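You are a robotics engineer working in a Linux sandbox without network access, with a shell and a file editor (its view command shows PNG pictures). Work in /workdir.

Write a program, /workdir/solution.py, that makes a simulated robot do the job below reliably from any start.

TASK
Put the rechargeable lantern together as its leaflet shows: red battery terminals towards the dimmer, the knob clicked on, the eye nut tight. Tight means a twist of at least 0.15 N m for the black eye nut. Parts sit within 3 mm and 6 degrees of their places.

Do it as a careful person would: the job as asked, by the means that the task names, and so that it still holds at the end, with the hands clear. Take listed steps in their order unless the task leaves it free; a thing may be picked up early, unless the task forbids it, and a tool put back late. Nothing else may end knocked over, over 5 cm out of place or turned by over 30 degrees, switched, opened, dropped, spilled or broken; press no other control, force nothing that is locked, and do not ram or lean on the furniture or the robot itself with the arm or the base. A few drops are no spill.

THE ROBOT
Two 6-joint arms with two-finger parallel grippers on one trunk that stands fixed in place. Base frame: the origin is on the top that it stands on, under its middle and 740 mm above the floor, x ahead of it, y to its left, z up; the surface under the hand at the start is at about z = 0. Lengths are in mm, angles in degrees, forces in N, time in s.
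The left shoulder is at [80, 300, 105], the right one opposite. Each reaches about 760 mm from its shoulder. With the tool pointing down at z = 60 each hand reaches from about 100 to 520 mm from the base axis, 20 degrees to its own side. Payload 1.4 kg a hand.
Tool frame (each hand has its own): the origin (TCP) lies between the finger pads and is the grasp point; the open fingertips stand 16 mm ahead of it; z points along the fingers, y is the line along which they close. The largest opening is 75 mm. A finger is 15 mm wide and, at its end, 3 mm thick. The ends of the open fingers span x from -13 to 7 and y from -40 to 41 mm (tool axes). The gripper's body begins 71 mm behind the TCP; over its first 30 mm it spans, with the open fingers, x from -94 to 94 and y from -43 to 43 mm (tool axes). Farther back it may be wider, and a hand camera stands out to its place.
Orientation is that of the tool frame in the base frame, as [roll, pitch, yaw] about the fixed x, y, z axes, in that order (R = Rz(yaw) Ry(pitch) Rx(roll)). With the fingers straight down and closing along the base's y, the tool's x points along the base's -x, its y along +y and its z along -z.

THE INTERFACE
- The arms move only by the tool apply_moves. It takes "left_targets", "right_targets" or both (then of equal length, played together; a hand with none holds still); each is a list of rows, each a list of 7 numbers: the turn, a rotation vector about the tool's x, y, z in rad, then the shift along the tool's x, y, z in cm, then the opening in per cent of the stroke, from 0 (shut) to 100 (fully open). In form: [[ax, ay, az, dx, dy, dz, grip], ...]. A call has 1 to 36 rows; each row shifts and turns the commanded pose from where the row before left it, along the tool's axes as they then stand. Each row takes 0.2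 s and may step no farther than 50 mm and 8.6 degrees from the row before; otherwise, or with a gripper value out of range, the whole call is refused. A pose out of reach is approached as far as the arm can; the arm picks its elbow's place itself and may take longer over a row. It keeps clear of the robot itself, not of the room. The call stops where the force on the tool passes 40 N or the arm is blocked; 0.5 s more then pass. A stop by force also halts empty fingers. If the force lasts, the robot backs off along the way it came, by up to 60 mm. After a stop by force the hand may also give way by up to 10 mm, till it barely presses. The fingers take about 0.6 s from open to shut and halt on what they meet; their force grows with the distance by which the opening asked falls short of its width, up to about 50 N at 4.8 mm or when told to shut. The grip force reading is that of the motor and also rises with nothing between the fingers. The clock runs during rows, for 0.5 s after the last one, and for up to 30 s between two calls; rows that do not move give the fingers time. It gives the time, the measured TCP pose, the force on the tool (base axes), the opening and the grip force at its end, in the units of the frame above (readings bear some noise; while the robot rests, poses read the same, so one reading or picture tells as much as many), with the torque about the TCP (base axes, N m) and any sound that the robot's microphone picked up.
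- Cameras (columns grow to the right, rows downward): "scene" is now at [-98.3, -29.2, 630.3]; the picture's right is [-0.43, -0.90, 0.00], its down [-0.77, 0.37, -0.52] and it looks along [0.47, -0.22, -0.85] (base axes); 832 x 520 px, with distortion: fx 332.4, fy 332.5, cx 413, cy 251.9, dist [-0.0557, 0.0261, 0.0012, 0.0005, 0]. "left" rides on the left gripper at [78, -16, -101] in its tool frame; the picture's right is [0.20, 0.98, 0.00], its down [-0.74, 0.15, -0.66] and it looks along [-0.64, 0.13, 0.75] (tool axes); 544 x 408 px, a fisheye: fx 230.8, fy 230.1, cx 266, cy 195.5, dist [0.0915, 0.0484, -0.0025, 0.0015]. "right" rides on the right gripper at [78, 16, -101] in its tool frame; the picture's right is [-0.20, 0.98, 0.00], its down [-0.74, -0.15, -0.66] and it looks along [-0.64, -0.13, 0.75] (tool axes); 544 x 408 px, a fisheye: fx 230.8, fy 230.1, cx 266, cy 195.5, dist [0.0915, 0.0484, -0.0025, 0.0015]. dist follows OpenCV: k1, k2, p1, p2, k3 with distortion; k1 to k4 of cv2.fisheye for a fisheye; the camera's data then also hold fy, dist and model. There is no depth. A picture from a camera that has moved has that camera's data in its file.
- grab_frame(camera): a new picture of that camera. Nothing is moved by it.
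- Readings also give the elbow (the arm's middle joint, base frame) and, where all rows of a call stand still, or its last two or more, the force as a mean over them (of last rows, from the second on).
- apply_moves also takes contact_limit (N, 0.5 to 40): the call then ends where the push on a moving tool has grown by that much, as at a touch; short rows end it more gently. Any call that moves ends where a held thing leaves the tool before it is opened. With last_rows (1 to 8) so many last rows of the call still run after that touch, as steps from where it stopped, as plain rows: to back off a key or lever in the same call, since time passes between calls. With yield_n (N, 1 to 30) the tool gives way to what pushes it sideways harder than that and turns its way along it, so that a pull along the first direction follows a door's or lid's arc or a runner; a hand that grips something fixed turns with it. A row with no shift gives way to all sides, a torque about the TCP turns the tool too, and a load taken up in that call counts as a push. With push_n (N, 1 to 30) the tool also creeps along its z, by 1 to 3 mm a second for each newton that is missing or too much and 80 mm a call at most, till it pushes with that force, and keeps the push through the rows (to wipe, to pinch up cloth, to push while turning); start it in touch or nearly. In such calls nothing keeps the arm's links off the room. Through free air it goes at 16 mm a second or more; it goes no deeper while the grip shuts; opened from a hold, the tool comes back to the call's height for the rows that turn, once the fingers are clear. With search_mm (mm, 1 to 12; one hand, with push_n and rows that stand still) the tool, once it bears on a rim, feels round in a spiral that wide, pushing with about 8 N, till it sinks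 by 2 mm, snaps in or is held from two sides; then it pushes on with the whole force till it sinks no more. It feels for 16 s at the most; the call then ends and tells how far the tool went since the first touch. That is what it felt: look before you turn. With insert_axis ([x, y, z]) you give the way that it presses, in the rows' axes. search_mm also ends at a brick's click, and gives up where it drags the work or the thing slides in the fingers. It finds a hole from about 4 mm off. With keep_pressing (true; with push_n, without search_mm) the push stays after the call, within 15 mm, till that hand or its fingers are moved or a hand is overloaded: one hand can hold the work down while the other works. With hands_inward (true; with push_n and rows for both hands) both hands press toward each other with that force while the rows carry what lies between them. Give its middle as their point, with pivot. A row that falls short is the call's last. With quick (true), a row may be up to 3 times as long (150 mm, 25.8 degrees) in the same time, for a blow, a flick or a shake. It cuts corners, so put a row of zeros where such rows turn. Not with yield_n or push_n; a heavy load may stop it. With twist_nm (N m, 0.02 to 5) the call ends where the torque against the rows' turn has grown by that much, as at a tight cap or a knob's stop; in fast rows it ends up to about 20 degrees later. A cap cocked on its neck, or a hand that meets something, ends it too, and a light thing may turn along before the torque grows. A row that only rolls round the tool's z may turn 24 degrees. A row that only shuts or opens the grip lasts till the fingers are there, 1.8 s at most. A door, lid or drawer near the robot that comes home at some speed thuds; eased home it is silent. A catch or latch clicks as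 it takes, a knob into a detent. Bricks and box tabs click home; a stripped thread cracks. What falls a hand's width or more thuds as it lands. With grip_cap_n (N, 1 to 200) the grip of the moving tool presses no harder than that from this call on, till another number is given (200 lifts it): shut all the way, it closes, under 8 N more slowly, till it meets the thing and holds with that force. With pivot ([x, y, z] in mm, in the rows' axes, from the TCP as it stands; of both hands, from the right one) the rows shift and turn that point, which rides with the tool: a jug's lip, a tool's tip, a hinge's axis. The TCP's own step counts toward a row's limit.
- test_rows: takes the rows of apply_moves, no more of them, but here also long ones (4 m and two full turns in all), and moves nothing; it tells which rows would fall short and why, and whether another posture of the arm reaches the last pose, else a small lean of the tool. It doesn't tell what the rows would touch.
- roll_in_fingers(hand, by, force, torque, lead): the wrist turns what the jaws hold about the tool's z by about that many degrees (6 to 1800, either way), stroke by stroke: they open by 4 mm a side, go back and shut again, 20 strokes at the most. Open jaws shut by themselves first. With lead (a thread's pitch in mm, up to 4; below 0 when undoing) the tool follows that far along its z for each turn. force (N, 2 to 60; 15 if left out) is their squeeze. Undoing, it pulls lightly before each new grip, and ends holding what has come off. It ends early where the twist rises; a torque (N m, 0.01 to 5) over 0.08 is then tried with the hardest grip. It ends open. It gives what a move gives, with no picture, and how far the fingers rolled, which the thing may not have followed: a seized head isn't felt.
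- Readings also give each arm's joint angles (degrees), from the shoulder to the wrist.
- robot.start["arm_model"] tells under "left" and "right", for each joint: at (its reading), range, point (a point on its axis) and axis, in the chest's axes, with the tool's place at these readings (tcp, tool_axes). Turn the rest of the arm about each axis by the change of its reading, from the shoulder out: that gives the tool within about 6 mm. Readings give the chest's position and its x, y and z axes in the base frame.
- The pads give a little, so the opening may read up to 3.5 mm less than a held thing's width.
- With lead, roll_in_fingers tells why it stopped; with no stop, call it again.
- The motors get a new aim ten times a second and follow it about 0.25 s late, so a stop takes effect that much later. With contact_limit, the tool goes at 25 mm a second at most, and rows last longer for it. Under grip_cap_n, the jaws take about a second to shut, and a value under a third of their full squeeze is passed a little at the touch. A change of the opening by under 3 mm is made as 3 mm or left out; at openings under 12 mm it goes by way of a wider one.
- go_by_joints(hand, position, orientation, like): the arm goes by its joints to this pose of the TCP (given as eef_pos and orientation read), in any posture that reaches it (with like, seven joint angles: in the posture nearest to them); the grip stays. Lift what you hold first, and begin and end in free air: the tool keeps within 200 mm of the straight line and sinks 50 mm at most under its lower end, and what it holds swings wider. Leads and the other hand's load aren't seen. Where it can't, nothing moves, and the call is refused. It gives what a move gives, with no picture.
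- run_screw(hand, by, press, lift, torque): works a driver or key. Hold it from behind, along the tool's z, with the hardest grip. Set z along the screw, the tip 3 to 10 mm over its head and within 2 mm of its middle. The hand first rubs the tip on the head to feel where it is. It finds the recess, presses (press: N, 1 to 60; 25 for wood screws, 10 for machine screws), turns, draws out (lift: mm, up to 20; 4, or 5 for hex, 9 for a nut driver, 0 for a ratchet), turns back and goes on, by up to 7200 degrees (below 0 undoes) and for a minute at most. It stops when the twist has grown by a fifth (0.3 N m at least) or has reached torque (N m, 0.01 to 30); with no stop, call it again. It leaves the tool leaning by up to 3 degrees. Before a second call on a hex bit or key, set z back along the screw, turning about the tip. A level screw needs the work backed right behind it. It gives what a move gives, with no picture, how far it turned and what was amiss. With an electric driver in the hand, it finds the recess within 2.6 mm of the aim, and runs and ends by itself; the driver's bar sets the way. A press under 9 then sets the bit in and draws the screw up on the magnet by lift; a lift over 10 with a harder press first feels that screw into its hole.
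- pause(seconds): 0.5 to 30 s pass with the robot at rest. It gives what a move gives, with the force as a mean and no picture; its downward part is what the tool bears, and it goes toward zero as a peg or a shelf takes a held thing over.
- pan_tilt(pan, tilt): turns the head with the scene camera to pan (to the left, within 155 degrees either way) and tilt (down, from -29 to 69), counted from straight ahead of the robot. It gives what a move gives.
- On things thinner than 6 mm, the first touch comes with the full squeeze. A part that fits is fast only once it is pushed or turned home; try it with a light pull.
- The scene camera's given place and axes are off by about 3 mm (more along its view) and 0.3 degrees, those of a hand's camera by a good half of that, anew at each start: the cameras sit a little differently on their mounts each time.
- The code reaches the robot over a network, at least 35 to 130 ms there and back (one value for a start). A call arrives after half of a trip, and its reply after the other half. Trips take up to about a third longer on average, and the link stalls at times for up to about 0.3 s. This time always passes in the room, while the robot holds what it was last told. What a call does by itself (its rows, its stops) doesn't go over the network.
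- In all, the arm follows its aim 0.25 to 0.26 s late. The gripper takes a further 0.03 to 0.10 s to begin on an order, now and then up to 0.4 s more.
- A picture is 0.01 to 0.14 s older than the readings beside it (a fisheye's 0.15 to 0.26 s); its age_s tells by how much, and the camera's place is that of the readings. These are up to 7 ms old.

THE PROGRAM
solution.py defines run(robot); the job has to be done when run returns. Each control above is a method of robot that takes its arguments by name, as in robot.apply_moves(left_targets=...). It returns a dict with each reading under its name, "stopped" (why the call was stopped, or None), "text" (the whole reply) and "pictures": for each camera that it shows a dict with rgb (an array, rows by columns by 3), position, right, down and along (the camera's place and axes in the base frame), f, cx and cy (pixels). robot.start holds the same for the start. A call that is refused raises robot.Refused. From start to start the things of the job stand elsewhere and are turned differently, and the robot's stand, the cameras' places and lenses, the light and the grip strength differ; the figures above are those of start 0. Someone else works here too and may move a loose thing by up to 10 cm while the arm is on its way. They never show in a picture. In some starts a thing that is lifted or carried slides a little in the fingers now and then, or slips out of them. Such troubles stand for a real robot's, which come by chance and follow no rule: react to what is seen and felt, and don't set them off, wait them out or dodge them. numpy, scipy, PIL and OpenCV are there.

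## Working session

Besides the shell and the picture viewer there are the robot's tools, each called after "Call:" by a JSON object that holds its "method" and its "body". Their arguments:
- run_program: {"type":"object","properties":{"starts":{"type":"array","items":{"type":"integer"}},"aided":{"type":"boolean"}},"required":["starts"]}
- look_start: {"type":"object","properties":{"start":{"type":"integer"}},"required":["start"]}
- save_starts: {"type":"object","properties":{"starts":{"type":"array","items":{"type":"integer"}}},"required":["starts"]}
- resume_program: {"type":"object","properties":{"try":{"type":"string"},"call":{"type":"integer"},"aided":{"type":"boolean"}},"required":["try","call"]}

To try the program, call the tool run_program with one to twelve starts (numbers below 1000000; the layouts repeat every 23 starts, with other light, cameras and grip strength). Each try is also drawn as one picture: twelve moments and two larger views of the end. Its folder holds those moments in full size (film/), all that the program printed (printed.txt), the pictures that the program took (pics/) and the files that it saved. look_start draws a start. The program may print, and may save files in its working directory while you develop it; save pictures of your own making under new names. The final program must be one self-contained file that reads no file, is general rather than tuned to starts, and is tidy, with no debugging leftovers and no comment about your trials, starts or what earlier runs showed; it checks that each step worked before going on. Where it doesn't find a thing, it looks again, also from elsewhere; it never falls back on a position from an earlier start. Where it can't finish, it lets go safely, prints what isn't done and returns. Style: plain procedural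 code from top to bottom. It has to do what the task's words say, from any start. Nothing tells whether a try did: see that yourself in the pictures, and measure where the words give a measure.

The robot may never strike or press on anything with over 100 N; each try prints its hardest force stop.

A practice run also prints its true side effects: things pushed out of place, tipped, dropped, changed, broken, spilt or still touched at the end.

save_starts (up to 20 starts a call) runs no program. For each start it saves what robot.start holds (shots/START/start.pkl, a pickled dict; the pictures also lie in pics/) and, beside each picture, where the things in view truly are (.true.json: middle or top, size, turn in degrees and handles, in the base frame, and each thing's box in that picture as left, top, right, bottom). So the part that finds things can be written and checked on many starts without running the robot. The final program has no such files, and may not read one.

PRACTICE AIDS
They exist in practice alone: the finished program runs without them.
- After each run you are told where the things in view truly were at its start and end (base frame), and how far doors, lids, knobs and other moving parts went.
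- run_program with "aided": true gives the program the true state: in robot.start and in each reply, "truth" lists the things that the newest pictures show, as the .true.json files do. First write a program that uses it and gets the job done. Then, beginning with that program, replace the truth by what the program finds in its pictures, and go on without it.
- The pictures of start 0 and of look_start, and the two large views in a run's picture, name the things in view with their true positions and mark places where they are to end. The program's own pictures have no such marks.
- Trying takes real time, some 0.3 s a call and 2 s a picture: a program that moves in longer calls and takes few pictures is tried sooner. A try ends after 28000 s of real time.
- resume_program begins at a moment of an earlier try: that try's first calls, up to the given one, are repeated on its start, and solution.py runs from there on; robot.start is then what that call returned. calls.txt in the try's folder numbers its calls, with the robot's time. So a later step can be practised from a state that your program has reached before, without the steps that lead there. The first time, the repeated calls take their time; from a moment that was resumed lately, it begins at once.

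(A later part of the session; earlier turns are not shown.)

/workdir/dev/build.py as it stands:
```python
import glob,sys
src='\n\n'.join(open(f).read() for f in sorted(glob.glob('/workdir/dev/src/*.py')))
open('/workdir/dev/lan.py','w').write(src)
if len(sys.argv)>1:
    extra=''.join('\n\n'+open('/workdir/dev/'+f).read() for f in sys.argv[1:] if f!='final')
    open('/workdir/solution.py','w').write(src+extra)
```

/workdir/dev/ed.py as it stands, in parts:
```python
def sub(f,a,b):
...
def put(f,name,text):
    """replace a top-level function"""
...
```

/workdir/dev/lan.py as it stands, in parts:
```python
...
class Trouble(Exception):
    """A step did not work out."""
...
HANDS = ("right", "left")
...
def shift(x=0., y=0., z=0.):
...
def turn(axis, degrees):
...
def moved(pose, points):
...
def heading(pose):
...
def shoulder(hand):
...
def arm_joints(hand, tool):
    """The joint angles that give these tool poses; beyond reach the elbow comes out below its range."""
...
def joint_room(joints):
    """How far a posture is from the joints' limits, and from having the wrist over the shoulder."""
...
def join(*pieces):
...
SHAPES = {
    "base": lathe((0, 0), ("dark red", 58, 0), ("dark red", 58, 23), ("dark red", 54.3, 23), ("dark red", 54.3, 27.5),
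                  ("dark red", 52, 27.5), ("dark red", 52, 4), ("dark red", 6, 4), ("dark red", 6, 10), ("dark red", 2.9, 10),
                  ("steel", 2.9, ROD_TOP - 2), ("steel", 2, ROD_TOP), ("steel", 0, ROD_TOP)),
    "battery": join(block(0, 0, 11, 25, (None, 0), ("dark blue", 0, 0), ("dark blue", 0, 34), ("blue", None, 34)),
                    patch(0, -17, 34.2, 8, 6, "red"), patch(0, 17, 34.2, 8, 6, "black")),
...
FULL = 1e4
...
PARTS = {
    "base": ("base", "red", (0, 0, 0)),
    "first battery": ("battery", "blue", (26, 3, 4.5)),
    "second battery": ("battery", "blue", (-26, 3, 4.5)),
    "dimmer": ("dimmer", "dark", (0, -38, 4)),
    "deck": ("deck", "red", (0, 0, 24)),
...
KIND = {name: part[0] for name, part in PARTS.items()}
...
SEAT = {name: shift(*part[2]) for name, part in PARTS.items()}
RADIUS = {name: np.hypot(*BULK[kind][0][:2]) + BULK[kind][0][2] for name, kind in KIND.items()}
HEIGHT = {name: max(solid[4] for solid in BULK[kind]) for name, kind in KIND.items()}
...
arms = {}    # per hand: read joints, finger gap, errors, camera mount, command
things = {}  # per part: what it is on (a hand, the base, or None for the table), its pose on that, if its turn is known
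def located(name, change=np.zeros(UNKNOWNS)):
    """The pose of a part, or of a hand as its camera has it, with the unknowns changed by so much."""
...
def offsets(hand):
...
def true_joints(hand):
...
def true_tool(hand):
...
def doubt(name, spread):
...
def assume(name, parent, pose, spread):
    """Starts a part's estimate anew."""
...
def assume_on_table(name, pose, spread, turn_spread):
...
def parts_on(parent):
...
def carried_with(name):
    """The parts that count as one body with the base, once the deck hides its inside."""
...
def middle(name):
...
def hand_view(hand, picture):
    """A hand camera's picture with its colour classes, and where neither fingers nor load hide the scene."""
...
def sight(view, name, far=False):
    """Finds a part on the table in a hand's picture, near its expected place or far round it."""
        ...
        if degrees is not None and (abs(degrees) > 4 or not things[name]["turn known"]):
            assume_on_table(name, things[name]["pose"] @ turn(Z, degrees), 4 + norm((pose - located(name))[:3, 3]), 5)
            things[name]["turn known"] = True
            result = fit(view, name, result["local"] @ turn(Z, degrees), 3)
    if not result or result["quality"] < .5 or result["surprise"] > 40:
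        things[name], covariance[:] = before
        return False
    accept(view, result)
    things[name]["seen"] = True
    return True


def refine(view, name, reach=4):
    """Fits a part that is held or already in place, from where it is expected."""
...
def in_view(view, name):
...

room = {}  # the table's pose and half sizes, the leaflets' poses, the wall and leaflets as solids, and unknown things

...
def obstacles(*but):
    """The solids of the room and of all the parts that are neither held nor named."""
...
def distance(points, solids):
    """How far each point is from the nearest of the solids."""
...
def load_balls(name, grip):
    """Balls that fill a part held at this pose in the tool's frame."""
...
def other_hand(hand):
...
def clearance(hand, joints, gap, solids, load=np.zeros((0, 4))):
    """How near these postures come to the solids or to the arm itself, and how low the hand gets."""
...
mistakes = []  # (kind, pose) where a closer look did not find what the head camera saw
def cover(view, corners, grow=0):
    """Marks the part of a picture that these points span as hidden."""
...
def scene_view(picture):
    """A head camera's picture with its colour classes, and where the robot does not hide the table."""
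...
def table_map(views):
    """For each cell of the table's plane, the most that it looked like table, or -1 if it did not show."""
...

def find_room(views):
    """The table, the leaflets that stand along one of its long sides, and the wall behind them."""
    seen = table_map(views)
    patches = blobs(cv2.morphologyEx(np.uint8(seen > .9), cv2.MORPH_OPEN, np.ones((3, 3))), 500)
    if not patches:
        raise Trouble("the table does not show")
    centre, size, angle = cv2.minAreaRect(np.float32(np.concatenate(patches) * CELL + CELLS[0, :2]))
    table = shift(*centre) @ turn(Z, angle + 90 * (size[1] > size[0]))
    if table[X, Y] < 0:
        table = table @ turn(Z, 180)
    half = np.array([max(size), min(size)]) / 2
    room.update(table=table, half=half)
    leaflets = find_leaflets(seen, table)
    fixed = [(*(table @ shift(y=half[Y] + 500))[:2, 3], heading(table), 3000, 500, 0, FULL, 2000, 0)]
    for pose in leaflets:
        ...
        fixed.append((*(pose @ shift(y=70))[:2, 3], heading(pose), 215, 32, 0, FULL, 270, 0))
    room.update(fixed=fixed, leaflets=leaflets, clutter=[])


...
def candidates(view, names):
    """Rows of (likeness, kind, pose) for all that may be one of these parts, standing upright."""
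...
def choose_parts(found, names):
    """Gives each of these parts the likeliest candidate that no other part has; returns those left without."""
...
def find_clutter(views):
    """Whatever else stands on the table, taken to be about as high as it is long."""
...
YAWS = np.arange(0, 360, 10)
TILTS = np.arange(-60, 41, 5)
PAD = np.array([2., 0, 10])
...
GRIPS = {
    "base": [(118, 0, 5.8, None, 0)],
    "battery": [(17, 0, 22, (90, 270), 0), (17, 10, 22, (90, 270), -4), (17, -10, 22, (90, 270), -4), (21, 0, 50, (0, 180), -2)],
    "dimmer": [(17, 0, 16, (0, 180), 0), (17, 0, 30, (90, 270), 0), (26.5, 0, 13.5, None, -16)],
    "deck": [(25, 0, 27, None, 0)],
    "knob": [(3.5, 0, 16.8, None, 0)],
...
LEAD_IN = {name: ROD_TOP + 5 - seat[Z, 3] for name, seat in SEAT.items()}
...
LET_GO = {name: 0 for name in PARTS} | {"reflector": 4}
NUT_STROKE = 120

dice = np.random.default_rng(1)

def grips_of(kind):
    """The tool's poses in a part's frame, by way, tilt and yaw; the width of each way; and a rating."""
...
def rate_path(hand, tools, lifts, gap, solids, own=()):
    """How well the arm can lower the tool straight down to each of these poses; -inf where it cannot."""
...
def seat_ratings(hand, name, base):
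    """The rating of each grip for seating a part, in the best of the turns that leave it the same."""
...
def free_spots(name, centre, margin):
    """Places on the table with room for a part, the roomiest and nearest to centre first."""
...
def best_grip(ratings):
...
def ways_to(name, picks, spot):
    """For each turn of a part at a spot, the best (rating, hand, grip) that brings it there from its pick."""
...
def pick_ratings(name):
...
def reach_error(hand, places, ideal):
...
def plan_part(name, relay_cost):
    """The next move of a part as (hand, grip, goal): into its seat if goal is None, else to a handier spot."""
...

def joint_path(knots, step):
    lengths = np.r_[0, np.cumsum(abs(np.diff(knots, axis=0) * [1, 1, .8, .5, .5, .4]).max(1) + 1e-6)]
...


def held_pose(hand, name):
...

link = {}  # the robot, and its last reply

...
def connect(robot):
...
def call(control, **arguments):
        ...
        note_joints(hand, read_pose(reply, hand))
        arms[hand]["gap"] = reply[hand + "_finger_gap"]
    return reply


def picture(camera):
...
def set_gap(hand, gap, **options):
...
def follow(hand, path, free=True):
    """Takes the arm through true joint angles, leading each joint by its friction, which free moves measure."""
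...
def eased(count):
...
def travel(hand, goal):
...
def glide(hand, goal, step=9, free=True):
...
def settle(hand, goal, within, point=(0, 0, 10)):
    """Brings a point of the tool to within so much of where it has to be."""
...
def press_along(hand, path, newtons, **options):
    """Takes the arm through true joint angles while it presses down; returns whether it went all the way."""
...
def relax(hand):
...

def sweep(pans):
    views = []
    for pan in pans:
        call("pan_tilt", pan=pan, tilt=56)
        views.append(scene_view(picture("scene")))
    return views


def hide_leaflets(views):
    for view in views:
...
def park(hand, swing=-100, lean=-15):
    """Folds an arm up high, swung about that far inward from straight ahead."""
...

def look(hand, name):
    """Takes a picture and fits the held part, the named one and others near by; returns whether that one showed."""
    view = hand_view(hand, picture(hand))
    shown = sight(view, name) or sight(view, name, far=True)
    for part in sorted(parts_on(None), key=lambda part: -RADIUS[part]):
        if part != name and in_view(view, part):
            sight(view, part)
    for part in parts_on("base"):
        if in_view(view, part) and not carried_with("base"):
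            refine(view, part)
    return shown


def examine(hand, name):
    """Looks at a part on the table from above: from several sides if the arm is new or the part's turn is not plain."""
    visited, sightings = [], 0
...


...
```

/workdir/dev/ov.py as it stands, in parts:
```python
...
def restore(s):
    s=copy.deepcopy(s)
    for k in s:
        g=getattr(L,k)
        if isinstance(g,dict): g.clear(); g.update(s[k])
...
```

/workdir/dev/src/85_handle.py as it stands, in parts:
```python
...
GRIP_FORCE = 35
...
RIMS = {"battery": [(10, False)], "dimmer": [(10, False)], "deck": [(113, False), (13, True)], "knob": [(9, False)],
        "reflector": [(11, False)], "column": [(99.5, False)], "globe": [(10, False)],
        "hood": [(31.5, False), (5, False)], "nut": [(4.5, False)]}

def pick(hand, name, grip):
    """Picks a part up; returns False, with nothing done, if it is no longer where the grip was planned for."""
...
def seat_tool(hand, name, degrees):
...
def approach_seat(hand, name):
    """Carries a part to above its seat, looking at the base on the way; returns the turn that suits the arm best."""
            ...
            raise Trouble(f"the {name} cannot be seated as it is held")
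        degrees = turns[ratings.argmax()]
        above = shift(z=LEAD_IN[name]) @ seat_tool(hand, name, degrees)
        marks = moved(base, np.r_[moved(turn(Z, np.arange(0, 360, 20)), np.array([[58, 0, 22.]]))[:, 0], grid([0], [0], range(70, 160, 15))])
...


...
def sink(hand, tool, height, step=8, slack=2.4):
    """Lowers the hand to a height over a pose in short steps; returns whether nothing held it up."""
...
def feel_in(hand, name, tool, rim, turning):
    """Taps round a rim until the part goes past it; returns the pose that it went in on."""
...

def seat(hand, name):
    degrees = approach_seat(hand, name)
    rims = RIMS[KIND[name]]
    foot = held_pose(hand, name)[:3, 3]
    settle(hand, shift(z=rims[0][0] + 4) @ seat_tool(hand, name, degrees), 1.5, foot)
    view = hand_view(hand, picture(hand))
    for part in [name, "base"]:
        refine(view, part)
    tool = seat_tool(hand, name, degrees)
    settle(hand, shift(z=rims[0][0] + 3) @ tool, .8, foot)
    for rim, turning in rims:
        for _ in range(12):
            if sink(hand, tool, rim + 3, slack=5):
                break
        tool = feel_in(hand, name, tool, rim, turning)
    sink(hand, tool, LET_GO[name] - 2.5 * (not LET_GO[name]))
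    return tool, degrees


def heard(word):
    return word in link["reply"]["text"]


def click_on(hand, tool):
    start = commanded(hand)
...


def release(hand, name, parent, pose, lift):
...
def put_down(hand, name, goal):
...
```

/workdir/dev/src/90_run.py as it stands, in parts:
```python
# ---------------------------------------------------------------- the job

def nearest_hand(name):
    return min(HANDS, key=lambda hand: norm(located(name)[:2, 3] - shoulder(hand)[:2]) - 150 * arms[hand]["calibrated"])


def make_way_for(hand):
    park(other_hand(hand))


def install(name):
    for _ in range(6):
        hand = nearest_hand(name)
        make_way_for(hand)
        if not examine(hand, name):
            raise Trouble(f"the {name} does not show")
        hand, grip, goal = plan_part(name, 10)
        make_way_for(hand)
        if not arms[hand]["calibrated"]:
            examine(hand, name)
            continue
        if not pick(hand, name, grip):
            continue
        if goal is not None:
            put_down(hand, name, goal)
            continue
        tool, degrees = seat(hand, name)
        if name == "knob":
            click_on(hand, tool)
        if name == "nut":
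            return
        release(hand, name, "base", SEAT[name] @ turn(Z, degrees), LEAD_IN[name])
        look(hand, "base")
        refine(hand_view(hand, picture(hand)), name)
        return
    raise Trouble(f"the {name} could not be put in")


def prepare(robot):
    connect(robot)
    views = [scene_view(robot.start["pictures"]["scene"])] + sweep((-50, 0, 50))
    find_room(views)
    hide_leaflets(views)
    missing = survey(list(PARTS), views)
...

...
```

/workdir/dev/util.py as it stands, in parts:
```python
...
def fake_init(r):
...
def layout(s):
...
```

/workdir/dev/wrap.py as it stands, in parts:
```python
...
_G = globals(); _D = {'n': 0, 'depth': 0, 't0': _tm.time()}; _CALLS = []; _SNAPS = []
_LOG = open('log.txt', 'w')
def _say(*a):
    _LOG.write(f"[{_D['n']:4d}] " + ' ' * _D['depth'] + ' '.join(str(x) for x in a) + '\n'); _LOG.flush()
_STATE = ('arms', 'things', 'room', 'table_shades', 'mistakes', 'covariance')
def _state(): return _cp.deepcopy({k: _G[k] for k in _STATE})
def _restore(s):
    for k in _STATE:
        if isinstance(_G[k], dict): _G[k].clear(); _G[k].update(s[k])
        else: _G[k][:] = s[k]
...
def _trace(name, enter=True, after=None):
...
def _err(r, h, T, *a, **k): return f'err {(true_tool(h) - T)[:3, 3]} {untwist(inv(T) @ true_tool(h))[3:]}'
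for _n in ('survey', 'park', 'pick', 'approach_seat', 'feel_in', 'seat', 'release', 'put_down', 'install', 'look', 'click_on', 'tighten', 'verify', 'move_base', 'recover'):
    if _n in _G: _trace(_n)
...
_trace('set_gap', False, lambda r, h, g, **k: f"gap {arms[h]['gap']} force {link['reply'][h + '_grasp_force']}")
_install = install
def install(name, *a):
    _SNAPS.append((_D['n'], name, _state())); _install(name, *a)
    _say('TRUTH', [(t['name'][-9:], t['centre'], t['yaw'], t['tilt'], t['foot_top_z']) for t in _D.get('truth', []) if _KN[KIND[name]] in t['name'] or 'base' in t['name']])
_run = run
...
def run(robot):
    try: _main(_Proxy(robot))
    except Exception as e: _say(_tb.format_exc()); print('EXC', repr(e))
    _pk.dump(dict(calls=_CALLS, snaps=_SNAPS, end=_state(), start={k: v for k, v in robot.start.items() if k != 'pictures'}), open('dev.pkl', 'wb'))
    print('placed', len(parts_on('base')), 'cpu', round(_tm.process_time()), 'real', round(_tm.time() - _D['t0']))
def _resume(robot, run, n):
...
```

```bash
cd /workdir/dev && python3 - <<'E'
from ed import *
# --- room kept as a running map
sub('55','''def find_room(views):
    """The table, the leaflets that stand along one of its long sides, and the wall behind them."""
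    seen = table_map(views)
''','''def find_room(views):
    """The table, the leaflets that stand along one of its long sides, and the wall behind them."""
    seen = room["seen"] = np.maximum(room.get("seen", -1), table_map(views))
''')
sub('55','''    room.update(fixed=fixed, leaflets=leaflets, clutter=[])
''','''    room.update(fixed=fixed, clutter=room.get("clutter", []))
    for view in views:
        for pose in leaflets:
            cover(view, moved(pose, SHAPES["leaflet"][0].reshape(-1, 3)), 3)
''')
sub('50',"# the table's pose and half sizes, the leaflets' poses, the wall and leaflets as solids, and unknown things","# the table's map, pose and half sizes; wall and leaflets as fixed solids; unknown things as clutter")
put('80','hide_leaflets','')
put('80','sweep','''
def sweep(pans):
    views = []
    for pan in pans:
        call("pan_tilt", pan=pan, tilt=56)
        views.append(scene_view(picture("scene")))
    find_room(views)
    return views
''')
put('80','survey','''
def survey(names, found=()):
    """Finds parts with the head camera, with the arms held now this way and now that; returns those that never show."""
    views, found = [], list(found)
    for attempt, (swing, lean) in enumerate([(-120, 5), (-10, 25), (-70, -50), (20, -35)]):
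        for hand in HANDS:
            park(hand, swing, lean)
        views = views[-3:] + sweep((-50, 0, 50) if attempt < 2 else (-85, -30, 25, 80))
        found += [find for view in views[3 * (attempt > 0):] for find in candidates(view, names)]
        missing = choose_parts(found, names)
        if not missing:
            break
    find_clutter(views)
    return missing
''')
put('80','look','''
def look(hand, name):
    """Takes a picture and fits the named part and others near by; returns whether that one showed."""
    view, body = hand_view(hand, picture(hand)), things[name]["on"] or name
    shown = sight(view, body) or sight(view, body, far=True)
    if name != body:
        shown = refine(view, name, 5)
    for part in sorted(parts_on(None), key=lambda part: -RADIUS[part]):
        if part != body and in_view(view, part):
            sight(view, part)
    for part in parts_on("base"):
        if part != name and in_view(view, part) and not carried_with("base"):
            refine(view, part)
    return shown
''')
sub('80','"""Looks at a part on the table from above:','"""Looks at a part from above:')
sub('70','link = {}  # the robot, and its last reply','link = {"heard": ""}  # the robot, its last reply, and the sounds since they were last asked for')
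sub('70','''        arms[hand]["gap"] = reply[hand + "_finger_gap"]
    return reply''','''        arms[hand]["gap"] = reply[hand + "_finger_gap"]
    link["heard"] += str(reply.get("heard") or "")
    return reply''')
sub('40','''    things[name]["seen"] = True
    return True''','''    things[name]["seen"] = True
    room["clutter"] = [solid for solid in room["clutter"] if distance(middle(name), [solid]) > 0]
    return True''')
# --- planning: base
sub('60','''def joint_path(knots''','''def workability(base):
    """How well the hardest part can be seated on a base at this pose."""
    hand, worst = min(HANDS, key=lambda hand: reach_error(hand, base[:3, 3], 320)), np.inf
    for name in ("deck", "nut", "reflector", "column", "knob", "dimmer", "first battery", "second battery"):
        worst = min(worst, seat_ratings(hand, name, base).max())
        if worst == -np.inf:
            break
    return worst


def plan_base():
    """The move (hand, grip, goal) that brings the base to where all seats are in easy reach, or None if it is there."""
    here = located("base")
    best, plan = workability(here) + 10, None
    if best > 10 + EASY:
        return None
    picks = pick_ratings("base")

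    def remoteness(places):
        return np.min([reach_error(hand, places, 320) + 90 * (not arms[hand]["calibrated"]) for hand in HANDS], 0) \\
            + .2 * norm(places - here[:3, 3], axis=1)

    for spot in free_spots("base", remoteness, 15):
        ways = ways_to("base", picks, spot)
        steps = [step for step in np.argsort(abs((YAWS - heading(here) + 180) % 360 - 180)) if ways[step][0] > 40]
        for step in steps[:9:4]:
            rating = workability(spot @ turn(Z, YAWS[step]))
            if rating > best:
                best, plan = rating, (*ways[step][1:], spot @ turn(Z, YAWS[step]))
        if best > EASY + 5:
            break
    return plan


def joint_path(knots''')
sub('60','NUT_STROKE = 120\n','NUT_STROKE = 120\nEASY = 20  # the rating of a seat that leaves room to spare\n')
# --- handling
sub('85','''"hood": [(31.5, False), (5, False)], "nut": [(4.5, False)]}''','''"hood": [(32, False), (5, False)], "nut": [(6, False)]}
THREAD_PITCH, THREAD_USED = 1., 5.5
TIGHT = .22  # N m beyond the twist of the running nut''')
sub('85','''        degrees = turns[ratings.argmax()]
''','''        degrees = turns[ratings.argmax()] + NUT_STROKE / 2 * (name == "nut")
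''')
put('85','seat','''
def seat(hand, name):
    """Lowers a held part into its seat; returns the turn that it has there."""
    degrees = approach_seat(hand, name)
    rims = RIMS[KIND[name]]
    foot = held_pose(hand, name)[:3, 3]
    settle(hand, shift(z=rims[0][0] + 4) @ seat_tool(hand, name, degrees), 1.5, foot)
    view = hand_view(hand, picture(hand))
    for part in [name, "base"]:
        refine(view, part)
    tool = seat_tool(hand, name, degrees)
    settle(hand, shift(z=rims[0][0] + 3) @ tool, .8, foot)
    if name == "nut":
        start_nut(hand, tool)
        return degrees
    link["heard"] = ""
    for rim, turning in rims:
        for _ in range(12):
            if sink(hand, tool, rim + 3, slack=5):
                break
        tool = feel_in(hand, name, tool, rim, turning)
    sink(hand, tool, LET_GO[name] - 2.5 * (not LET_GO[name]))
    return degrees
''')
put('85','heard','')
put('85','click_on','''
def press_till_click(hand, most):
    here = true_joints(hand)
    for newtons in range(5, most + 1, 4):
        if "snap" not in link["heard"]:
            press_along(hand, np.array([here, here]), newtons)
    relax(hand)
    return "snap" in link["heard"]


def press_knob(hand):
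    """Presses on the knob's top with the shut fingertips."""
    poses, _, rating = grips_of("knob")
    knob = shift(z=HEIGHT["knob"] - GRIPS["knob"][0][0]) @ located("knob")
    rating = rating[0] - abs(TILTS)[:, None] + rate_path(hand, knob @ poses[0], (0, 15, 30), 0, obstacles("knob"))
    if not np.isfinite(rating.max()):
        raise Trouble("the fingertips cannot reach the knob")
    tool = poses[0][best_grip(rating)[1]]
    tips = moved(tool, np.array([(PAD[X], 0, 16)]))[0]
    tool = knob @ shift(-tips[X], -tips[Y]) @ tool
    set_gap(hand, 0, grip_cap_n=GRIP_FORCE)
    travel(hand, arm_joints(hand, shift(z=30) @ tool))
    settle(hand, shift(z=8) @ tool, 1)
    sink(hand, tool, -1, 3)
    clicked = press_till_click(hand, 37)
    glide(hand, shift(z=30) @ true_tool(hand))
    return clicked


def start_nut(hand, tool):
    """Sets the nut on the rod and rubs it round, so that the rod's tip finds its hole."""
    sink(hand, tool, 3, 2.5)
    angle = np.linspace(0, 4 * np.pi, 25)
    radius = 2.5 * np.sin(angle / 4)
    press_along(hand, arm_joints(hand, shift(radius * np.cos(angle), radius * np.sin(angle)) @ true_tool(hand)), 4)


def turn_nut(hand, grip, running):
    """One stroke clockwise, pressing so that the lantern stays; returns the twists read on the way."""
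    start, twists = true_tool(hand), []
    centre = shift(*(start @ inv(grip))[:3, 3])
    for first in range(0, NUT_STROKE, 15):
        press_along(hand, arm_joints(hand, centre @ turn(Z, -np.linspace(first, first + 15, 4)) @ inv(centre) @ start), 9)
        twists.append(link["reply"][hand + "_torque"][Z])
        rise = np.array(twists) - running[:len(twists)]
        if rise[-1] > TIGHT or rise[-2:].sum() > TIGHT * 1.2:
            break
    return twists


def tighten(hand):
    """Screws the nut down until a fresh grip meets the full twist at once."""
    grip, first = inv(held_pose(hand, "nut")), turn(Z, heading(located("nut")))
    strokes, height, force = [], THREAD_USED, GRIP_FORCE
    for _ in range(36):
        running = np.median(strokes[:10], 0) if len(strokes) > 2 else np.full(NUT_STROKE // 15, 9)
        twists = turn_nut(hand, grip, running)
        if len(twists) == len(running):
            strokes.append(twists)
        elif twists[-1] - running[len(twists) - 1] < TIGHT:
            force = 200
        height = max(0, height - THREAD_PITCH * len(twists) * 15 / 360)
        relax(hand)
        set_gap(hand, 38)
        assume("nut", "base", shift(z=height) @ SEAT["nut"], [.2, .2, .3, .2, .2, .1])
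        if len(twists) == 1:
            return
        doubt("base", [1, 1, 0, 0, 0, 2])
        degrees = heading(inv(first) @ true_tool(hand) @ inv(grip))
        follow(hand, arm_joints(hand, shift(*located("nut")[:3, 3] + [0, 0, 3]) @ first @ turn(Z, degrees * (1 - eased(16))) @ grip))
        refine(hand_view(hand, picture(hand)), "base")
        settle(hand, shift(*located("nut")[:3, 3] + [0, 0, 3]) @ first @ grip, .8)
        set_gap(hand, 0, grip_cap_n=force)
        if abs(arms[hand]["gap"] + 1 - 2 * RADIUS["nut"]) > 4:
            things.pop("nut")
            raise Trouble("the nut is not on the rod")
    raise Trouble("the nut does not come tight")
''')
open('src/90_run.py','w').write('''# ---------------------------------------------------------------- the job

def nearest_hand(name):
    return min(HANDS, key=lambda hand: norm(located(name)[:2, 3] - shoulder(hand)[:2]) - 150 * arms[hand]["calibrated"])


def loose_parts():
    return [name for name in list(PARTS)[1:] if name not in parts_on("base")]


def locate(name):
    """Makes sure of a part's pose with a hand's camera, searching the table anew if it is not where it was."""
    for _ in range(3):
        if name in things:
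            hand = nearest_hand(name)
            park(other_hand(hand))
            if examine(hand, name):
                return
            mistakes.append((KIND[name], located(name)))
        survey(loose_parts() + ["base"] * (not parts_on("base")))
    raise Trouble(f"the {name} does not show")


def take(name, plan):
    """Picks a part up as planned; returns False if the plan has to be made anew."""
    hand, grip, _ = plan
    park(other_hand(hand))
    if not arms[hand]["calibrated"]:
        examine(hand, name)
        return False
    return pick(hand, name, grip)


def place_base():
    locate("base")
    plan = plan_base()
    if plan and take("base", plan):
        put_down(plan[0], "base", plan[2])
    return plan is None


def place_part(name):
    """Makes the next move with a part; returns whether it now sits in its seat."""
    locate(name)
    hand, _, goal = plan = plan_part(name, 10)
    if not take(name, plan):
        return False
    if goal is not None:
        put_down(hand, name, goal)
        return False
    degrees = seat(hand, name)
    if name == "nut":
        tighten(hand)
        glide(hand, shift(z=35) @ true_tool(hand))
    else:
        clicked = name != "knob" or press_till_click(hand, 21)
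        release(hand, name, "base", SEAT[name] @ turn(Z, degrees), LEAD_IN[name])
        if not (clicked or press_knob(hand)):
            print("The knob was pressed home, but no click was heard.")
    if not examine(hand, name):
        print(f"The {name} went down into its seat, but does not show there.")
    return True


def recover():
    """After a mishap: lifts the hands clear, and sets down what they still hold."""
    for hand in HANDS:
        relax(hand)
        for name in parts_on(hand):
            if arms[hand]["gap"] < 2:
                things.pop(name)
        if not parts_on(hand):
            set_gap(hand, max(arms[hand]["gap"] + 8, 20))
        back_off(hand)
        for name in parts_on(hand):
            put_down(hand, name, plan_rest(hand, name))


def persist(step, *arguments):
    """Repeats a step until it says that it is done, recovering from its mishaps."""
    for _ in range(10):
        try:
            if step(*arguments):
                return
        except Trouble as trouble:
            print(f"Trying again: {trouble}.")
            recover()
    raise Trouble("too many mishaps")


def run(robot):
    connect(robot)
    try:
        found = [find for view in sweep((-50, 0, 50)) for find in candidates(view, PARTS)]
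        choose_parts(found, list(PARTS))
        survey(list(PARTS), found)
        persist(place_base)
        for name in list(PARTS)[1:]:
            persist(place_part, name)
        print("The lantern is together.")
    except Trouble as trouble:
        print(f"Stopped, as {trouble}. Not done: {', '.join(loose_parts())}.")
    for hand in HANDS:
        park(hand)
''')
open('src/85_handle.py','a').write('''

def back_off(hand):
    """Lifts the hand straight up until it and its load are clear of all things, or as far as it reaches."""
    load = [load_balls(name, held_pose(hand, name)) for name in parts_on(hand)]
    joints = arm_joints(hand, shift(z=np.arange(0, 165, 5.)) @ true_tool(hand))
    joints = joints[:np.append(joint_room(joints - offsets(hand)) > -1, False).argmin()]
    if len(joints) > 1:
        clear = np.minimum(*clearance(hand, joints, arms[hand]["gap"], obstacles(), *load)) > 12
        follow(hand, joints[:1 + np.append(clear[:-1], True).argmax()])
''')
sub('60','''def workability(''','''def plan_rest(hand, name):
    """A free place and turn in which a hand can set down what it holds."""
    here, tools = located(name)[:3, 3], turn(Z, YAWS) @ inv(held_pose(hand, name))
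    for spot in free_spots(name, lambda places: reach_error(hand, places, 320) + .25 * norm(places - here, axis=1), 22):
        ratings = rate_path(hand, spot @ tools, (0, 14, 32, 55), arms[hand]["gap"] + 7, obstacles())
        if np.isfinite(ratings.max()):
            return spot @ turn(Z, YAWS[ratings.argmax()])
    raise Trouble(f"there is no room to set the {name} down")


def workability(''')
E
python3 build.py && cat > t4.py <<'E'
from util import *
import sys
def setup(s):
    fake_init(pickle.load(open(f'/workdir/shots/{s}/start.pkl','rb')))
    tr=layout(s); lf=[p for k,p in tr if k=='leaflet'][0]
    for h in HANDS: arms[h]['calibrated']=h=='right'
    table=lf@shift(0,-300); room.update(table=table,half=np.array([1000,400.]),clutter=[])
    room['fixed']=[(*(table@shift(y=900))[:2,3],heading(table),3000,500,0,FULL,2000,0),(*(lf@shift(y=-31))[:2,3],heading(lf),218,70,0,FULL,142,2),(*(lf@shift(y=70))[:2,3],heading(lf),215,32,0,FULL,270,0)]
    left=list(PARTS)
    for k,p in tr:
        n=next((n for n in left if KIND[n]==k),None)
        if n: assume_on_table(n,p,1,1); left.remove(n)
    return left
if __name__=='__main__':
  for s in map(int,sys.argv[1:]):
    left=setup(s); t0=time.time()
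    if 'base' in left: print(s,'no base'); continue
    b=located('base'); w=workability(b); p=plan_base()
    o=f"{s} miss{left} base {b[:2,3].round()} r {[int(norm(b[:2,3]-shoulder(h)[:2])) for h in HANDS]} w {w:.0f}"
    if p: o+=f" -> {p[0]} {p[2][:2,3]} turn {heading(inv(b)@p[2]):.0f} w {workability(p[2]):.0f}"; things['base']['pose']=p[2]
    o+=f' {time.time()-t0:.0f}s |'
    for n in list(PARTS)[1:]:
        if n in left: continue
        k=[]
        try:
            for _ in range(4):
                h,g,goal=plan_part(n,10); k.append(h[0]+str(TILTS[g[1]]))
                if goal is None: break
                things[n]['pose']=goal
            else: k.append('LOOP')
        except Trouble: k.append('FAIL')
        o+=f" {n[:3]}:"+'>'.join(k); assume(n,'base',SEAT[n],[1]*6)
    print(o,f'{time.time()-t0:.0f}s',flush=True)
E
(python3 t4.py $(seq 0 11) > /tmp/a.txt 2>&1 & python3 t4.py $(seq 12 22) > /tmp/b.txt 2>&1; wait); cat /tmp/a.txt /tmp/b.txt
```

```text
0 miss[] base [ 373. -157.] r [344, 553] w 16 2s | fir:r0 sec:r40 dim:r-5>r-40 dec:r-55 kno:r5 ref:r20 col:r-20 glo:r-35 hoo:r-20 nut:r-30 5s
1 miss[] base [ 329. -145.] r [310, 519] w 23 1s | fir:r15 sec:r35 dim:l-15>r-40 dec:r30 kno:r20 ref:r20 col:r-35 glo:r-25 hoo:r-25 nut:r-25 4s
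2 miss[] base [ 381. -195.] r [337, 589] w 22 1s | fir:r-10>r-50 sec:r-15>r10 dim:r-40 dec:r-55 kno:r-5 ref:r20 col:r-20 glo:r-30 hoo:r-50 nut:r-30 4s
3 miss[] base [ 390. -203.] r [343, 601] w 21 1s | fir:r-45 sec:r5 dim:l-40 dec:r25 kno:r25 ref:r-20>r20 col:r-25 glo:r-25 hoo:r-20 nut:r-30 3s
4 miss[] base [379.   8.] r [443, 432] w 15 1s | fir:l-25>l-50 sec:l0 dim:l-5>l-5>l-5>l-5>LOOP dec:l30 kno:l15 ref:r25 col:r-30 glo:r-30 hoo:r-25 nut:r-40 6s
5 miss[] base [330. -45.] r [371, 438] w 18 2s | fir:l-55>r10 sec:r10 dim:r-15>r-5 dec:r-5>r25 kno:r-5 ref:r-20>r20 col:r-25 glo:r-30 hoo:r-20 nut:r-30 6s
Traceback (most recent call last):
  File "/workdir/dev/t4.py", line 16, in <module>
    left=setup(s); t0=time.time()
  File "/workdir/dev/t4.py", line 5, in setup
    tr=layout(s); lf=[p for k,p in tr if k=='leaflet'][0]
                     ~~~~~~~~~~~~~~~~~~~~~~~~~~~~~~~~~^^^
IndexError: list index out of range
12 miss[] base [ 250. -228.] r [203, 561] w 19 2s | fir:r-5>r35 sec:r35 dim:r10 dec:r30 kno:r-5 ref:r20 col:r-25 glo:r-30 hoo:r-20 nut:r-20 4s
13 miss[] base [ 308. -117.] r [308, 485] w 19 2s | fir:r25>r10 sec:r35 dim:r-40 dec:r-55 kno:r-40 ref:r20 col:r-20 glo:r-25 hoo:r-30 nut:r-25 4s
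14 miss[] base [ 189. -111.] r [228, 430] w 22 1s | fir:r15 sec:r40 dim:l-40 dec:r30 kno:r5 ref:r25 col:r-30 glo:r-30 hoo:r-15 nut:r-25 3s
15 miss[] base [277.   8.] r [376, 363] w 17 2s | fir:r15 sec:l15 dim:r-40 dec:r30 kno:r0 ref:r20 col:r-25 glo:r-30 hoo:r-20 nut:r-30 4s
16 miss[] base [364. -42.] r [398, 457] w 19 2s | fir:r-30>r10 sec:r10 dim:r-40 dec:l35 kno:r30 ref:r20 col:r-25 glo:r-30 hoo:r-20 nut:r-35 5s
17 miss[] base [ 422. -151.] r [391, 578] w 15 1s | fir:r0 sec:r-5>r-45 dim:r-40 dec:r25 kno:r15 ref:r25 col:r-25 glo:r-30 hoo:r-20 nut:r-30 4s
18 miss[] base [ 452. -258.] r [394, 681] w 17 1s | fir:r15 sec:r-20>r35 dim:r15 dec:r-55 kno:r-5 ref:r20 col:r-25 glo:r-30 hoo:r-20 nut:r-30 4s
Traceback (most recent call last):
  File "/workdir/dev/t4.py", line 16, in <module>
    left=setup(s); t0=time.time()
  File "/workdir/dev/t4.py", line 5, in setup
    tr=layout(s); lf=[p for k,p in tr if k=='leaflet'][0]
                     ~~~~~~~~~~~~~~~~~~~~~~~~~~~~~~~~~^^^
IndexError: list index out of range
```

```bash
cd /workdir/dev && sed -i "s/tr=layout(s); lf=\[p for k,p in tr if k=='leaflet'\]\[0\]/tr=layout(s); lf=([p for k,p in tr if k=='leaflet']+[shift(1500,0)@turn(Z,-90)])[0]/" t4.py && sed -i "s/table=lf@shift(0,-300); room.update(table=table,half=np.array(\[1000,400.\])/table=lf@shift(0,-300); room.update(table=table,half=np.array([1000,400. if lf[0,3]<1400 else 2000])/" t4.py && (python3 t4.py $(seq 6 11) > /tmp/a.txt 2>&1 & python3 t4.py $(seq 19 22) > /tmp/b.txt 2>&1; wait); cat /tmp/a.txt /tmp/b.txt; python3 - <<'E'
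from t4 import *
setup(4)
for n in things: print(n, located(n)[:2,3], heading(located(n)).round())
for h in HANDS:
    print(h,[ (n,round(float(seat_ratings(h,n,located('base')).max()))if np.isfinite(seat_ratings(h,n,located('base')).max()) else None) for n in list(PARTS)[1:]])
E
```

```text
6 miss[] base [ 327. -456.] r [309, 801] w 22 1s | fir:r15 sec:r5 dim:r-40 dec:r25 kno:r-5 ref:r20 col:r-20 glo:r-40 hoo:r-15 nut:r-30 2s
7 miss['knob'] base [428. -73.] r [432, 523] w 17 1s | fir:r-50 sec:l-5>l-50 dim:l-40 dec:l-5>r30 ref:r25 col:r-30 glo:r-30 hoo:r-25 nut:r-40 4s
8 miss[] base [ 269. -378.] r [223, 709] w 19 2s | fir:r10>r10 sec:r10 dim:r10 dec:r30 kno:r0 ref:r25 col:r-25 glo:r-30 hoo:r-20 nut:r-20 4s
9 miss[] base [ 404. -128.] r [384, 549] w 14 10s | fir:r0 sec:r0 dim:l-40 dec:r25 kno:r-5 ref:r25 col:r-25 glo:r-35 hoo:r-20 nut:r-35 12s
10 miss[] base [ 189. -180.] r [176, 497] w -inf -> right [ 200. -160.] turn 3 w 23 11s | fir:l-25>r15 sec:r5 dim:r-40 dec:l30 kno:r-40 ref:r30 col:r-25 glo:r-30 hoo:r-20 nut:r-20 14s
11 miss[] base [ 381. -149.] r [354, 551] w 23 1s | fir:r0>r15 sec:r5 dim:r-40 dec:r-55 kno:r25 ref:r20 col:r-25 glo:r-45 hoo:r-50 nut:r-25 3s
19 miss[] base [231. -74.] r [283, 411] w 19 2s | fir:l-15>l-50 sec:l-45>r-50 dim:l-15>r-5 dec:l30 kno:l-5 ref:l30 col:l-25 glo:r-25 hoo:r-15 nut:r-40 6s
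20 miss[] base [ 554. -247.] r [496, 737] w 9 -> right [ 300. -360.] turn 5 w 23 9s | fir:r0 sec:r5 dim:r0>r-40 dec:r30 kno:r5 ref:r25 col:r-20 glo:r-25 hoo:r-30 nut:r-30 12s
21 miss[] base [ 301. -168.] r [274, 526] w 19 2s | fir:r0 sec:r-45 dim:r-5 dec:r30 kno:r5 ref:r20 col:r-20 glo:r-25 hoo:r-15 nut:r-20 4s
22 miss[] base [ 381. -125.] r [365, 532] w 22 1s | fir:r15 sec:r10 dim:r-40 dec:r-5>r30 kno:r-5 ref:r-25>r20 col:r-25 glo:r-25 hoo:r-20 nut:r-30 3s
base [379.   8.] 116.0
first battery [521.  68.] -1.0
second battery [204. -80.] -76.0
dimmer [460. 152.] -145.0
deck [317. 233.] 10.0
reflector [ 494. -194.] 7.0
column [ 514. -383.] 14.0
globe [ 430. -122.] 44.0
hood [ 367. -311.] 141.0
knob [265. 105.] -161.0
nut [ 639. -281.] -172.0
right [('first battery', 14), ('second battery', 14), ('dimmer', 7), ('deck', 31), ('knob', 27), ('reflector', 28), ('column', 31), ('globe', 34), ('hood', 35), ('nut', 30)]
left [('first battery', 25), ('second battery', 15), ('dimmer', 19), ('deck', 32), ('knob', 33), ('reflector', 28), ('column', 31), ('globe', 35), ('hood', 35), ('nut', 31)]
```

```bash
cd /workdir/dev && python3 - <<'E'
from ed import *
sub('90','''    hand, _, goal = plan = plan_part(name, 10)
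''','''    hand, _, goal = plan = plan_part(name, 10 + 14 * relays.count(name))
''')
sub('90','''        put_down(hand, name, goal)
        return False''','''        put_down(hand, name, goal)
        relays.append(name)
        return False''')
sub('90','''def nearest_hand(''','''relays = []  # the parts that were set down on the way to their seats


def nearest_hand(''')
s=open('wrap.py').read()
s=s.replace("'survey', 'park', 'pick', 'approach_seat', 'feel_in', 'seat', 'release', 'put_down', 'install', 'look', 'click_on', 'tighten', 'verify', 'move_base', 'recover'","'survey', 'park', 'pick', 'approach_seat', 'feel_in', 'seat', 'release', 'put_down', 'look', 'press_till_click', 'press_knob', 'tighten', 'start_nut', 'recover', 'locate', 'plan_base', 'back_off', 'place_part', 'place_base'")
s=s.replace("""_install = install
def install(name, *a):
    _SNAPS.append((_D['n'], name, _state())); _install(name, *a)
""","""_trace('turn_nut', False, lambda r, h, *a: f'{np.array(r)} z {true_tool(h)[2, 3]:.1f} ' + str([(t['centre'], t['yaw'], t['tilt']) for t in _D.get('truth', []) if 'eye nut' in t['name']]))
_persist = persist
def persist(step, *a):
    name = a[0] if a else 'base'
    _SNAPS.append((_D['n'], name, _state())); _persist(step, *a)
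""")
s=s.replace("_STATE = ('arms', 'things', 'room', 'table_shades', 'mistakes', 'covariance')\ndef _state(): return _cp.deepcopy({k: _G[k] for k in _STATE})","""_STATE = ('arms', 'things', 'room', 'table_shades', 'mistakes', 'covariance', 'relays')
def _state():
    seen = room.pop('seen', None); s = _cp.deepcopy({k: _G[k] for k in _STATE})
    if seen is not None: room['seen'] = s['room']['seen'] = seen
    return s""")
s=s.replace("    for k in _STATE:\n        if isinstance(_G[k], dict)","    for k in s:\n        if isinstance(_G[k], dict)")
s=s.replace("_LOG = open('log.txt', 'w')\n","_LOG = open('log.txt', 'w')\n_print = print\ndef print(*a): _say('PRINT', *a)\n")
s=s.replace("print('EXC', repr(e))","_print('EXC', repr(e))").replace("    print('placed'","    _print('placed'")
open('wrap.py','w').write(s)
open('exp.py','w').write('')
E
python3 build.py wrap.py exp.py && python3 -c "
import os; os.chdir('/tmp'); exec(open('/workdir/solution.py').read())"
```

```text
(no output)
```

Call:
{"method": "run_program", "body": {"starts": [47,48,50,56,66,65], "aided": true}}

```text
start 47: the program ran to its end; ended at 3671 s after 1768 calls; force stops 0; side effects: none; picture: runs/020_start47/film.png
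truly, at the start (base frame, mm): lantern base middle [329.0, -145.0, 79.0], turned -38.0 degrees; blue battery middle [185.0, -75.0, 17.0], turned -179.0 degrees; blue battery middle [227.0, -248.0, 17.0], turned 114.0 degrees; dimmer switch middle [353.0, 90.0, 27.0], turned 57.0 degrees; lantern deck middle [266.0, 37.0, 18.0], turned -48.0 degrees; reflector ring middle [437.0, -316.0, 7.0], turned 83.0 degrees; lamp column middle [607.0, -482.0, 32.0], turned 100.0 degrees; clear globe middle [495.0, -215.0, 42.0], turned 135.0 degrees; lantern hood middle [587.0, -382.0, 14.0], turned -144.0 degrees; yellow dimmer knob middle [87.0, 74.0, 8.0], turned 111.0 degrees; black eye nut middle [475.0, -372.0, 15.0], turned -146.0 degrees; lantern leaflet middle [613.0, -40.0, 133.0], turned -52.0 degrees
truly, at the end (base frame, mm): clamp disc middle [-178.0, 604.0, 5.0], turned -52.0 degrees; scrap tray middle [-248.0, 474.0, 12.0], turned -52.0 degrees; burnt transformer middle [-249.0, 687.0, 14.0], turned -32.0 degrees
placed 9 cpu 182 real 4197

start 48: the program ran to its end; ended at 1605 s after 1000 calls; force stops 0; side effects: none; picture: runs/020_start48/film.png
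truly, at the start (base frame, mm): lantern base middle [381.0, -195.0, 79.0], turned -139.0 degrees; blue battery middle [486.0, -279.0, 17.0], turned 77.0 degrees; blue battery middle [490.0, -94.0, 17.0], turned 169.0 degrees; dimmer switch middle [192.0, -137.0, 27.0], turned 43.0 degrees; lantern deck middle [280.0, 182.0, 18.0], turned -22.0 degrees; reflector ring middle [409.0, -317.0, 7.0], turned 26.0 degrees; lamp column middle [395.0, -484.0, 32.0], turned -12.0 degrees; clear globe middle [572.0, -146.0, 42.0], turned 81.0 degrees; lantern hood middle [720.0, -334.0, 14.0], turned 81.0 degrees; yellow dimmer knob middle [127.0, 51.0, 8.0], turned -148.0 degrees; black eye nut middle [314.0, -362.0, 15.0], turned 30.0 degrees; lantern leaflet middle [663.0, -7.0, 133.0], turned -48.0 degrees
truly, at the end (base frame, mm): lantern base middle [381.0, -202.0, 79.0], turned -144.0 degrees; lantern deck middle [380.0, -202.0, 42.0], turned -142.0 degrees; reflector ring middle [380.0, -202.0, 53.0], turned 34.0 degrees; lamp column middle [380.0, -202.0, 91.0], turned 93.0 degrees; clear globe middle [380.0, -202.0, 89.0], turned 45.0 degrees; lantern hood middle [380.0, -202.0, 138.0], turned 57.0 degrees; yellow dimmer knob middle [358.0, -172.0, 56.0], turned -12.0 degrees; black eye nut middle [381.0, -202.0, 167.0], turned -100.0 degrees; clamp disc middle [-143.0, 558.0, 5.0], turned -48.0 degrees; scrap tray middle [-204.0, 424.0, 12.0], turned -48.0 degrees; burnt transformer middle [-220.0, 636.0, 14.0], turned -28.0 degrees; new transformer middle [-317.0, 545.0, 14.0], turned 22.0 degrees
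placed 10 cpu 52 real 2698

start 50: the program ran to its end; ended at 1207 s after 666 calls; force stops 0; side effects: none; picture: runs/020_start50/film.png
truly, at the start (base frame, mm): lantern base middle [379.0, 8.0, 79.0], turned 116.0 degrees; blue battery middle [521.0, 68.0, 17.0], turned -1.0 degrees; blue battery middle [204.0, -80.0, 17.0], turned -76.0 degrees; dimmer switch middle [460.0, 152.0, 27.0], turned -145.0 degrees; lantern deck middle [317.0, 233.0, 18.0], turned 10.0 degrees; reflector ring middle [494.0, -194.0, 7.0], turned 7.0 degrees; lamp column middle [514.0, -383.0, 32.0], turned 14.0 degrees; clear globe middle [430.0, -122.0, 42.0], turned 44.0 degrees; lantern hood middle [367.0, -311.0, 14.0], turned 141.0 degrees; yellow dimmer knob middle [265.0, 105.0, 8.0], turned -161.0 degrees; black eye nut middle [639.0, -281.0, 15.0], turned -172.0 degrees; lantern leaflet middle [673.0, -3.0, 133.0], turned -80.0 degrees
truly, at the end (base frame, mm): lantern base middle [333.0, -53.0, 79.0], turned 75.0 degrees; lantern deck middle [332.0, -54.0, 53.0], turned -20.0 degrees; reflector ring middle [333.0, -53.0, 65.0], turned -127.0 degrees; lamp column middle [337.0, -134.0, 32.0], turned 59.0 degrees; clear globe middle [430.0, -122.0, 42.0], turned 44.0 degrees; lantern hood middle [367.0, -311.0, 14.0], turned 141.0 degrees; yellow dimmer knob middle [321.0, -84.0, 77.0], turned -64.0 degrees; scrap tray middle [158.0, 791.0, 12.0], turned -80.0 degrees
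placed 6 cpu 69 real 1337

start 56: the program ran to its end; ended at 583 s after 327 calls; force stops 0; side effects: none; picture: runs/020_start56/film.png
truly, at the start (base frame, mm): lantern base middle [189.0, -180.0, 79.0], turned 17.0 degrees; blue battery middle [45.0, 160.0, 17.0], turned 7.0 degrees; blue battery middle [251.0, -33.0, 17.0], turned -44.0 degrees; dimmer switch middle [80.0, -129.0, 27.0], turned 100.0 degrees; lantern deck middle [126.0, 57.0, 18.0], turned -122.0 degrees; reflector ring middle [428.0, -103.0, 7.0], turned 102.0 degrees; lamp column middle [493.0, -417.0, 32.0], turned 28.0 degrees; clear globe middle [466.0, -296.0, 42.0], turned -149.0 degrees; lantern hood middle [287.0, -292.0, 14.0], turned 164.0 degrees; yellow dimmer knob middle [142.0, 240.0, 8.0], turned 68.0 degrees; black eye nut middle [441.0, -374.0, 15.0], turned 58.0 degrees; lantern leaflet middle [469.0, 102.0, 133.0], turned -45.0 degrees
truly, at the end (base frame, mm): blue battery middle [45.0, 160.0, 17.0], turned 7.0 degrees; dimmer switch middle [80.0, -129.0, 27.0], turned 100.0 degrees; lantern deck middle [126.0, 57.0, 18.0], turned -122.0 degrees; reflector ring middle [428.0, -103.0, 7.0], turned 102.0 degrees; lantern hood middle [287.0, -292.0, 14.0], turned 164.0 degrees; yellow dimmer knob middle [142.0, 240.0, 8.0], turned 68.0 degrees; lantern leaflet middle [469.0, 102.0, 133.0], turned -45.0 degrees
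placed 1 cpu 41 real 508

start 66: the program ran to its end; ended at 3377 s after 1443 calls; force stops 0; side effects: none; picture: runs/020_start66/film.png
truly, at the start (base frame, mm): lantern base middle [554.0, -247.0, 79.0], turned -75.0 degrees; blue battery middle [233.0, -247.0, 17.0], turned -47.0 degrees; blue battery middle [154.0, 138.0, 17.0], turned -103.0 degrees; dimmer switch middle [146.0, -160.0, 27.0], turned 3.0 degrees; lantern deck middle [307.0, -91.0, 18.0], turned 129.0 degrees; reflector ring middle [506.0, -97.0, 7.0], turned -43.0 degrees; lamp column middle [332.0, -255.0, 32.0], turned 96.0 degrees; clear globe middle [445.0, -445.0, 42.0], turned 5.0 degrees; lantern hood middle [615.0, -416.0, 14.0], turned 84.0 degrees; yellow dimmer knob middle [338.0, 74.0, 8.0], turned -53.0 degrees; black eye nut middle [433.0, -107.0, 15.0], turned -123.0 degrees; lantern leaflet middle [589.0, 68.0, 133.0], turned -48.0 degrees
truly, at the end (base frame, mm): reflector ring middle [506.0, -97.0, 7.0], turned -43.0 degrees; clear globe middle [445.0, -445.0, 42.0], turned 5.0 degrees; lantern hood middle [615.0, -416.0, 14.0], turned 84.0 degrees; yellow dimmer knob middle [338.0, 74.0, 8.0], turned -53.0 degrees; black eye nut middle [433.0, -107.0, 15.0], turned -123.0 degrees
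placed 4 cpu 742 real 3494

start 65: the program ran to its end; ended at 1286 s after 739 calls; force stops 0; side effects: none; picture: runs/020_start65/film.png
truly, at the start (base frame, mm): lantern base middle [231.0, -74.0, 79.0], turned 91.0 degrees; blue battery middle [498.0, 130.0, 17.0], turned -113.0 degrees; blue battery middle [368.0, 632.0, 17.0], turned -77.0 degrees; dimmer switch middle [415.0, 562.0, 27.0], turned 113.0 degrees; lantern deck middle [318.0, 426.0, 18.0], turned -71.0 degrees; reflector ring middle [227.0, 247.0, 7.0], turned -134.0 degrees; lamp column middle [380.0, 279.0, 32.0], turned 16.0 degrees; clear globe middle [470.0, -89.0, 42.0], turned 174.0 degrees; lantern hood middle [202.0, 140.0, 14.0], turned -172.0 degrees; yellow dimmer knob middle [264.0, 302.0, 8.0], turned -7.0 degrees; black eye nut middle [406.0, 217.0, 15.0], turned -177.0 degrees; light bulb middle [115.0, -578.0, -73.0], turned 118.0 degrees
truly, at the end (base frame, mm): lantern base middle [231.0, -73.0, 79.0], turned 92.0 degrees; lantern deck middle [230.0, -73.0, 42.0], turned 92.0 degrees; reflector ring middle [226.0, 254.0, 7.0], turned -135.0 degrees; lamp column middle [380.0, 279.0, 32.0], turned 16.0 degrees; clear globe middle [470.0, -89.0, 42.0], turned 174.0 degrees; lantern hood middle [202.0, 140.0, 14.0], turned -172.0 degrees; yellow dimmer knob middle [268.0, -72.0, 57.0], turned 115.0 degrees; black eye nut middle [406.0, 217.0, 15.0], turned -177.0 degrees; light bulb middle [115.0, -578.0, -73.0], turned 118.0 degrees
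placed 5 cpu 46 real 1187
```

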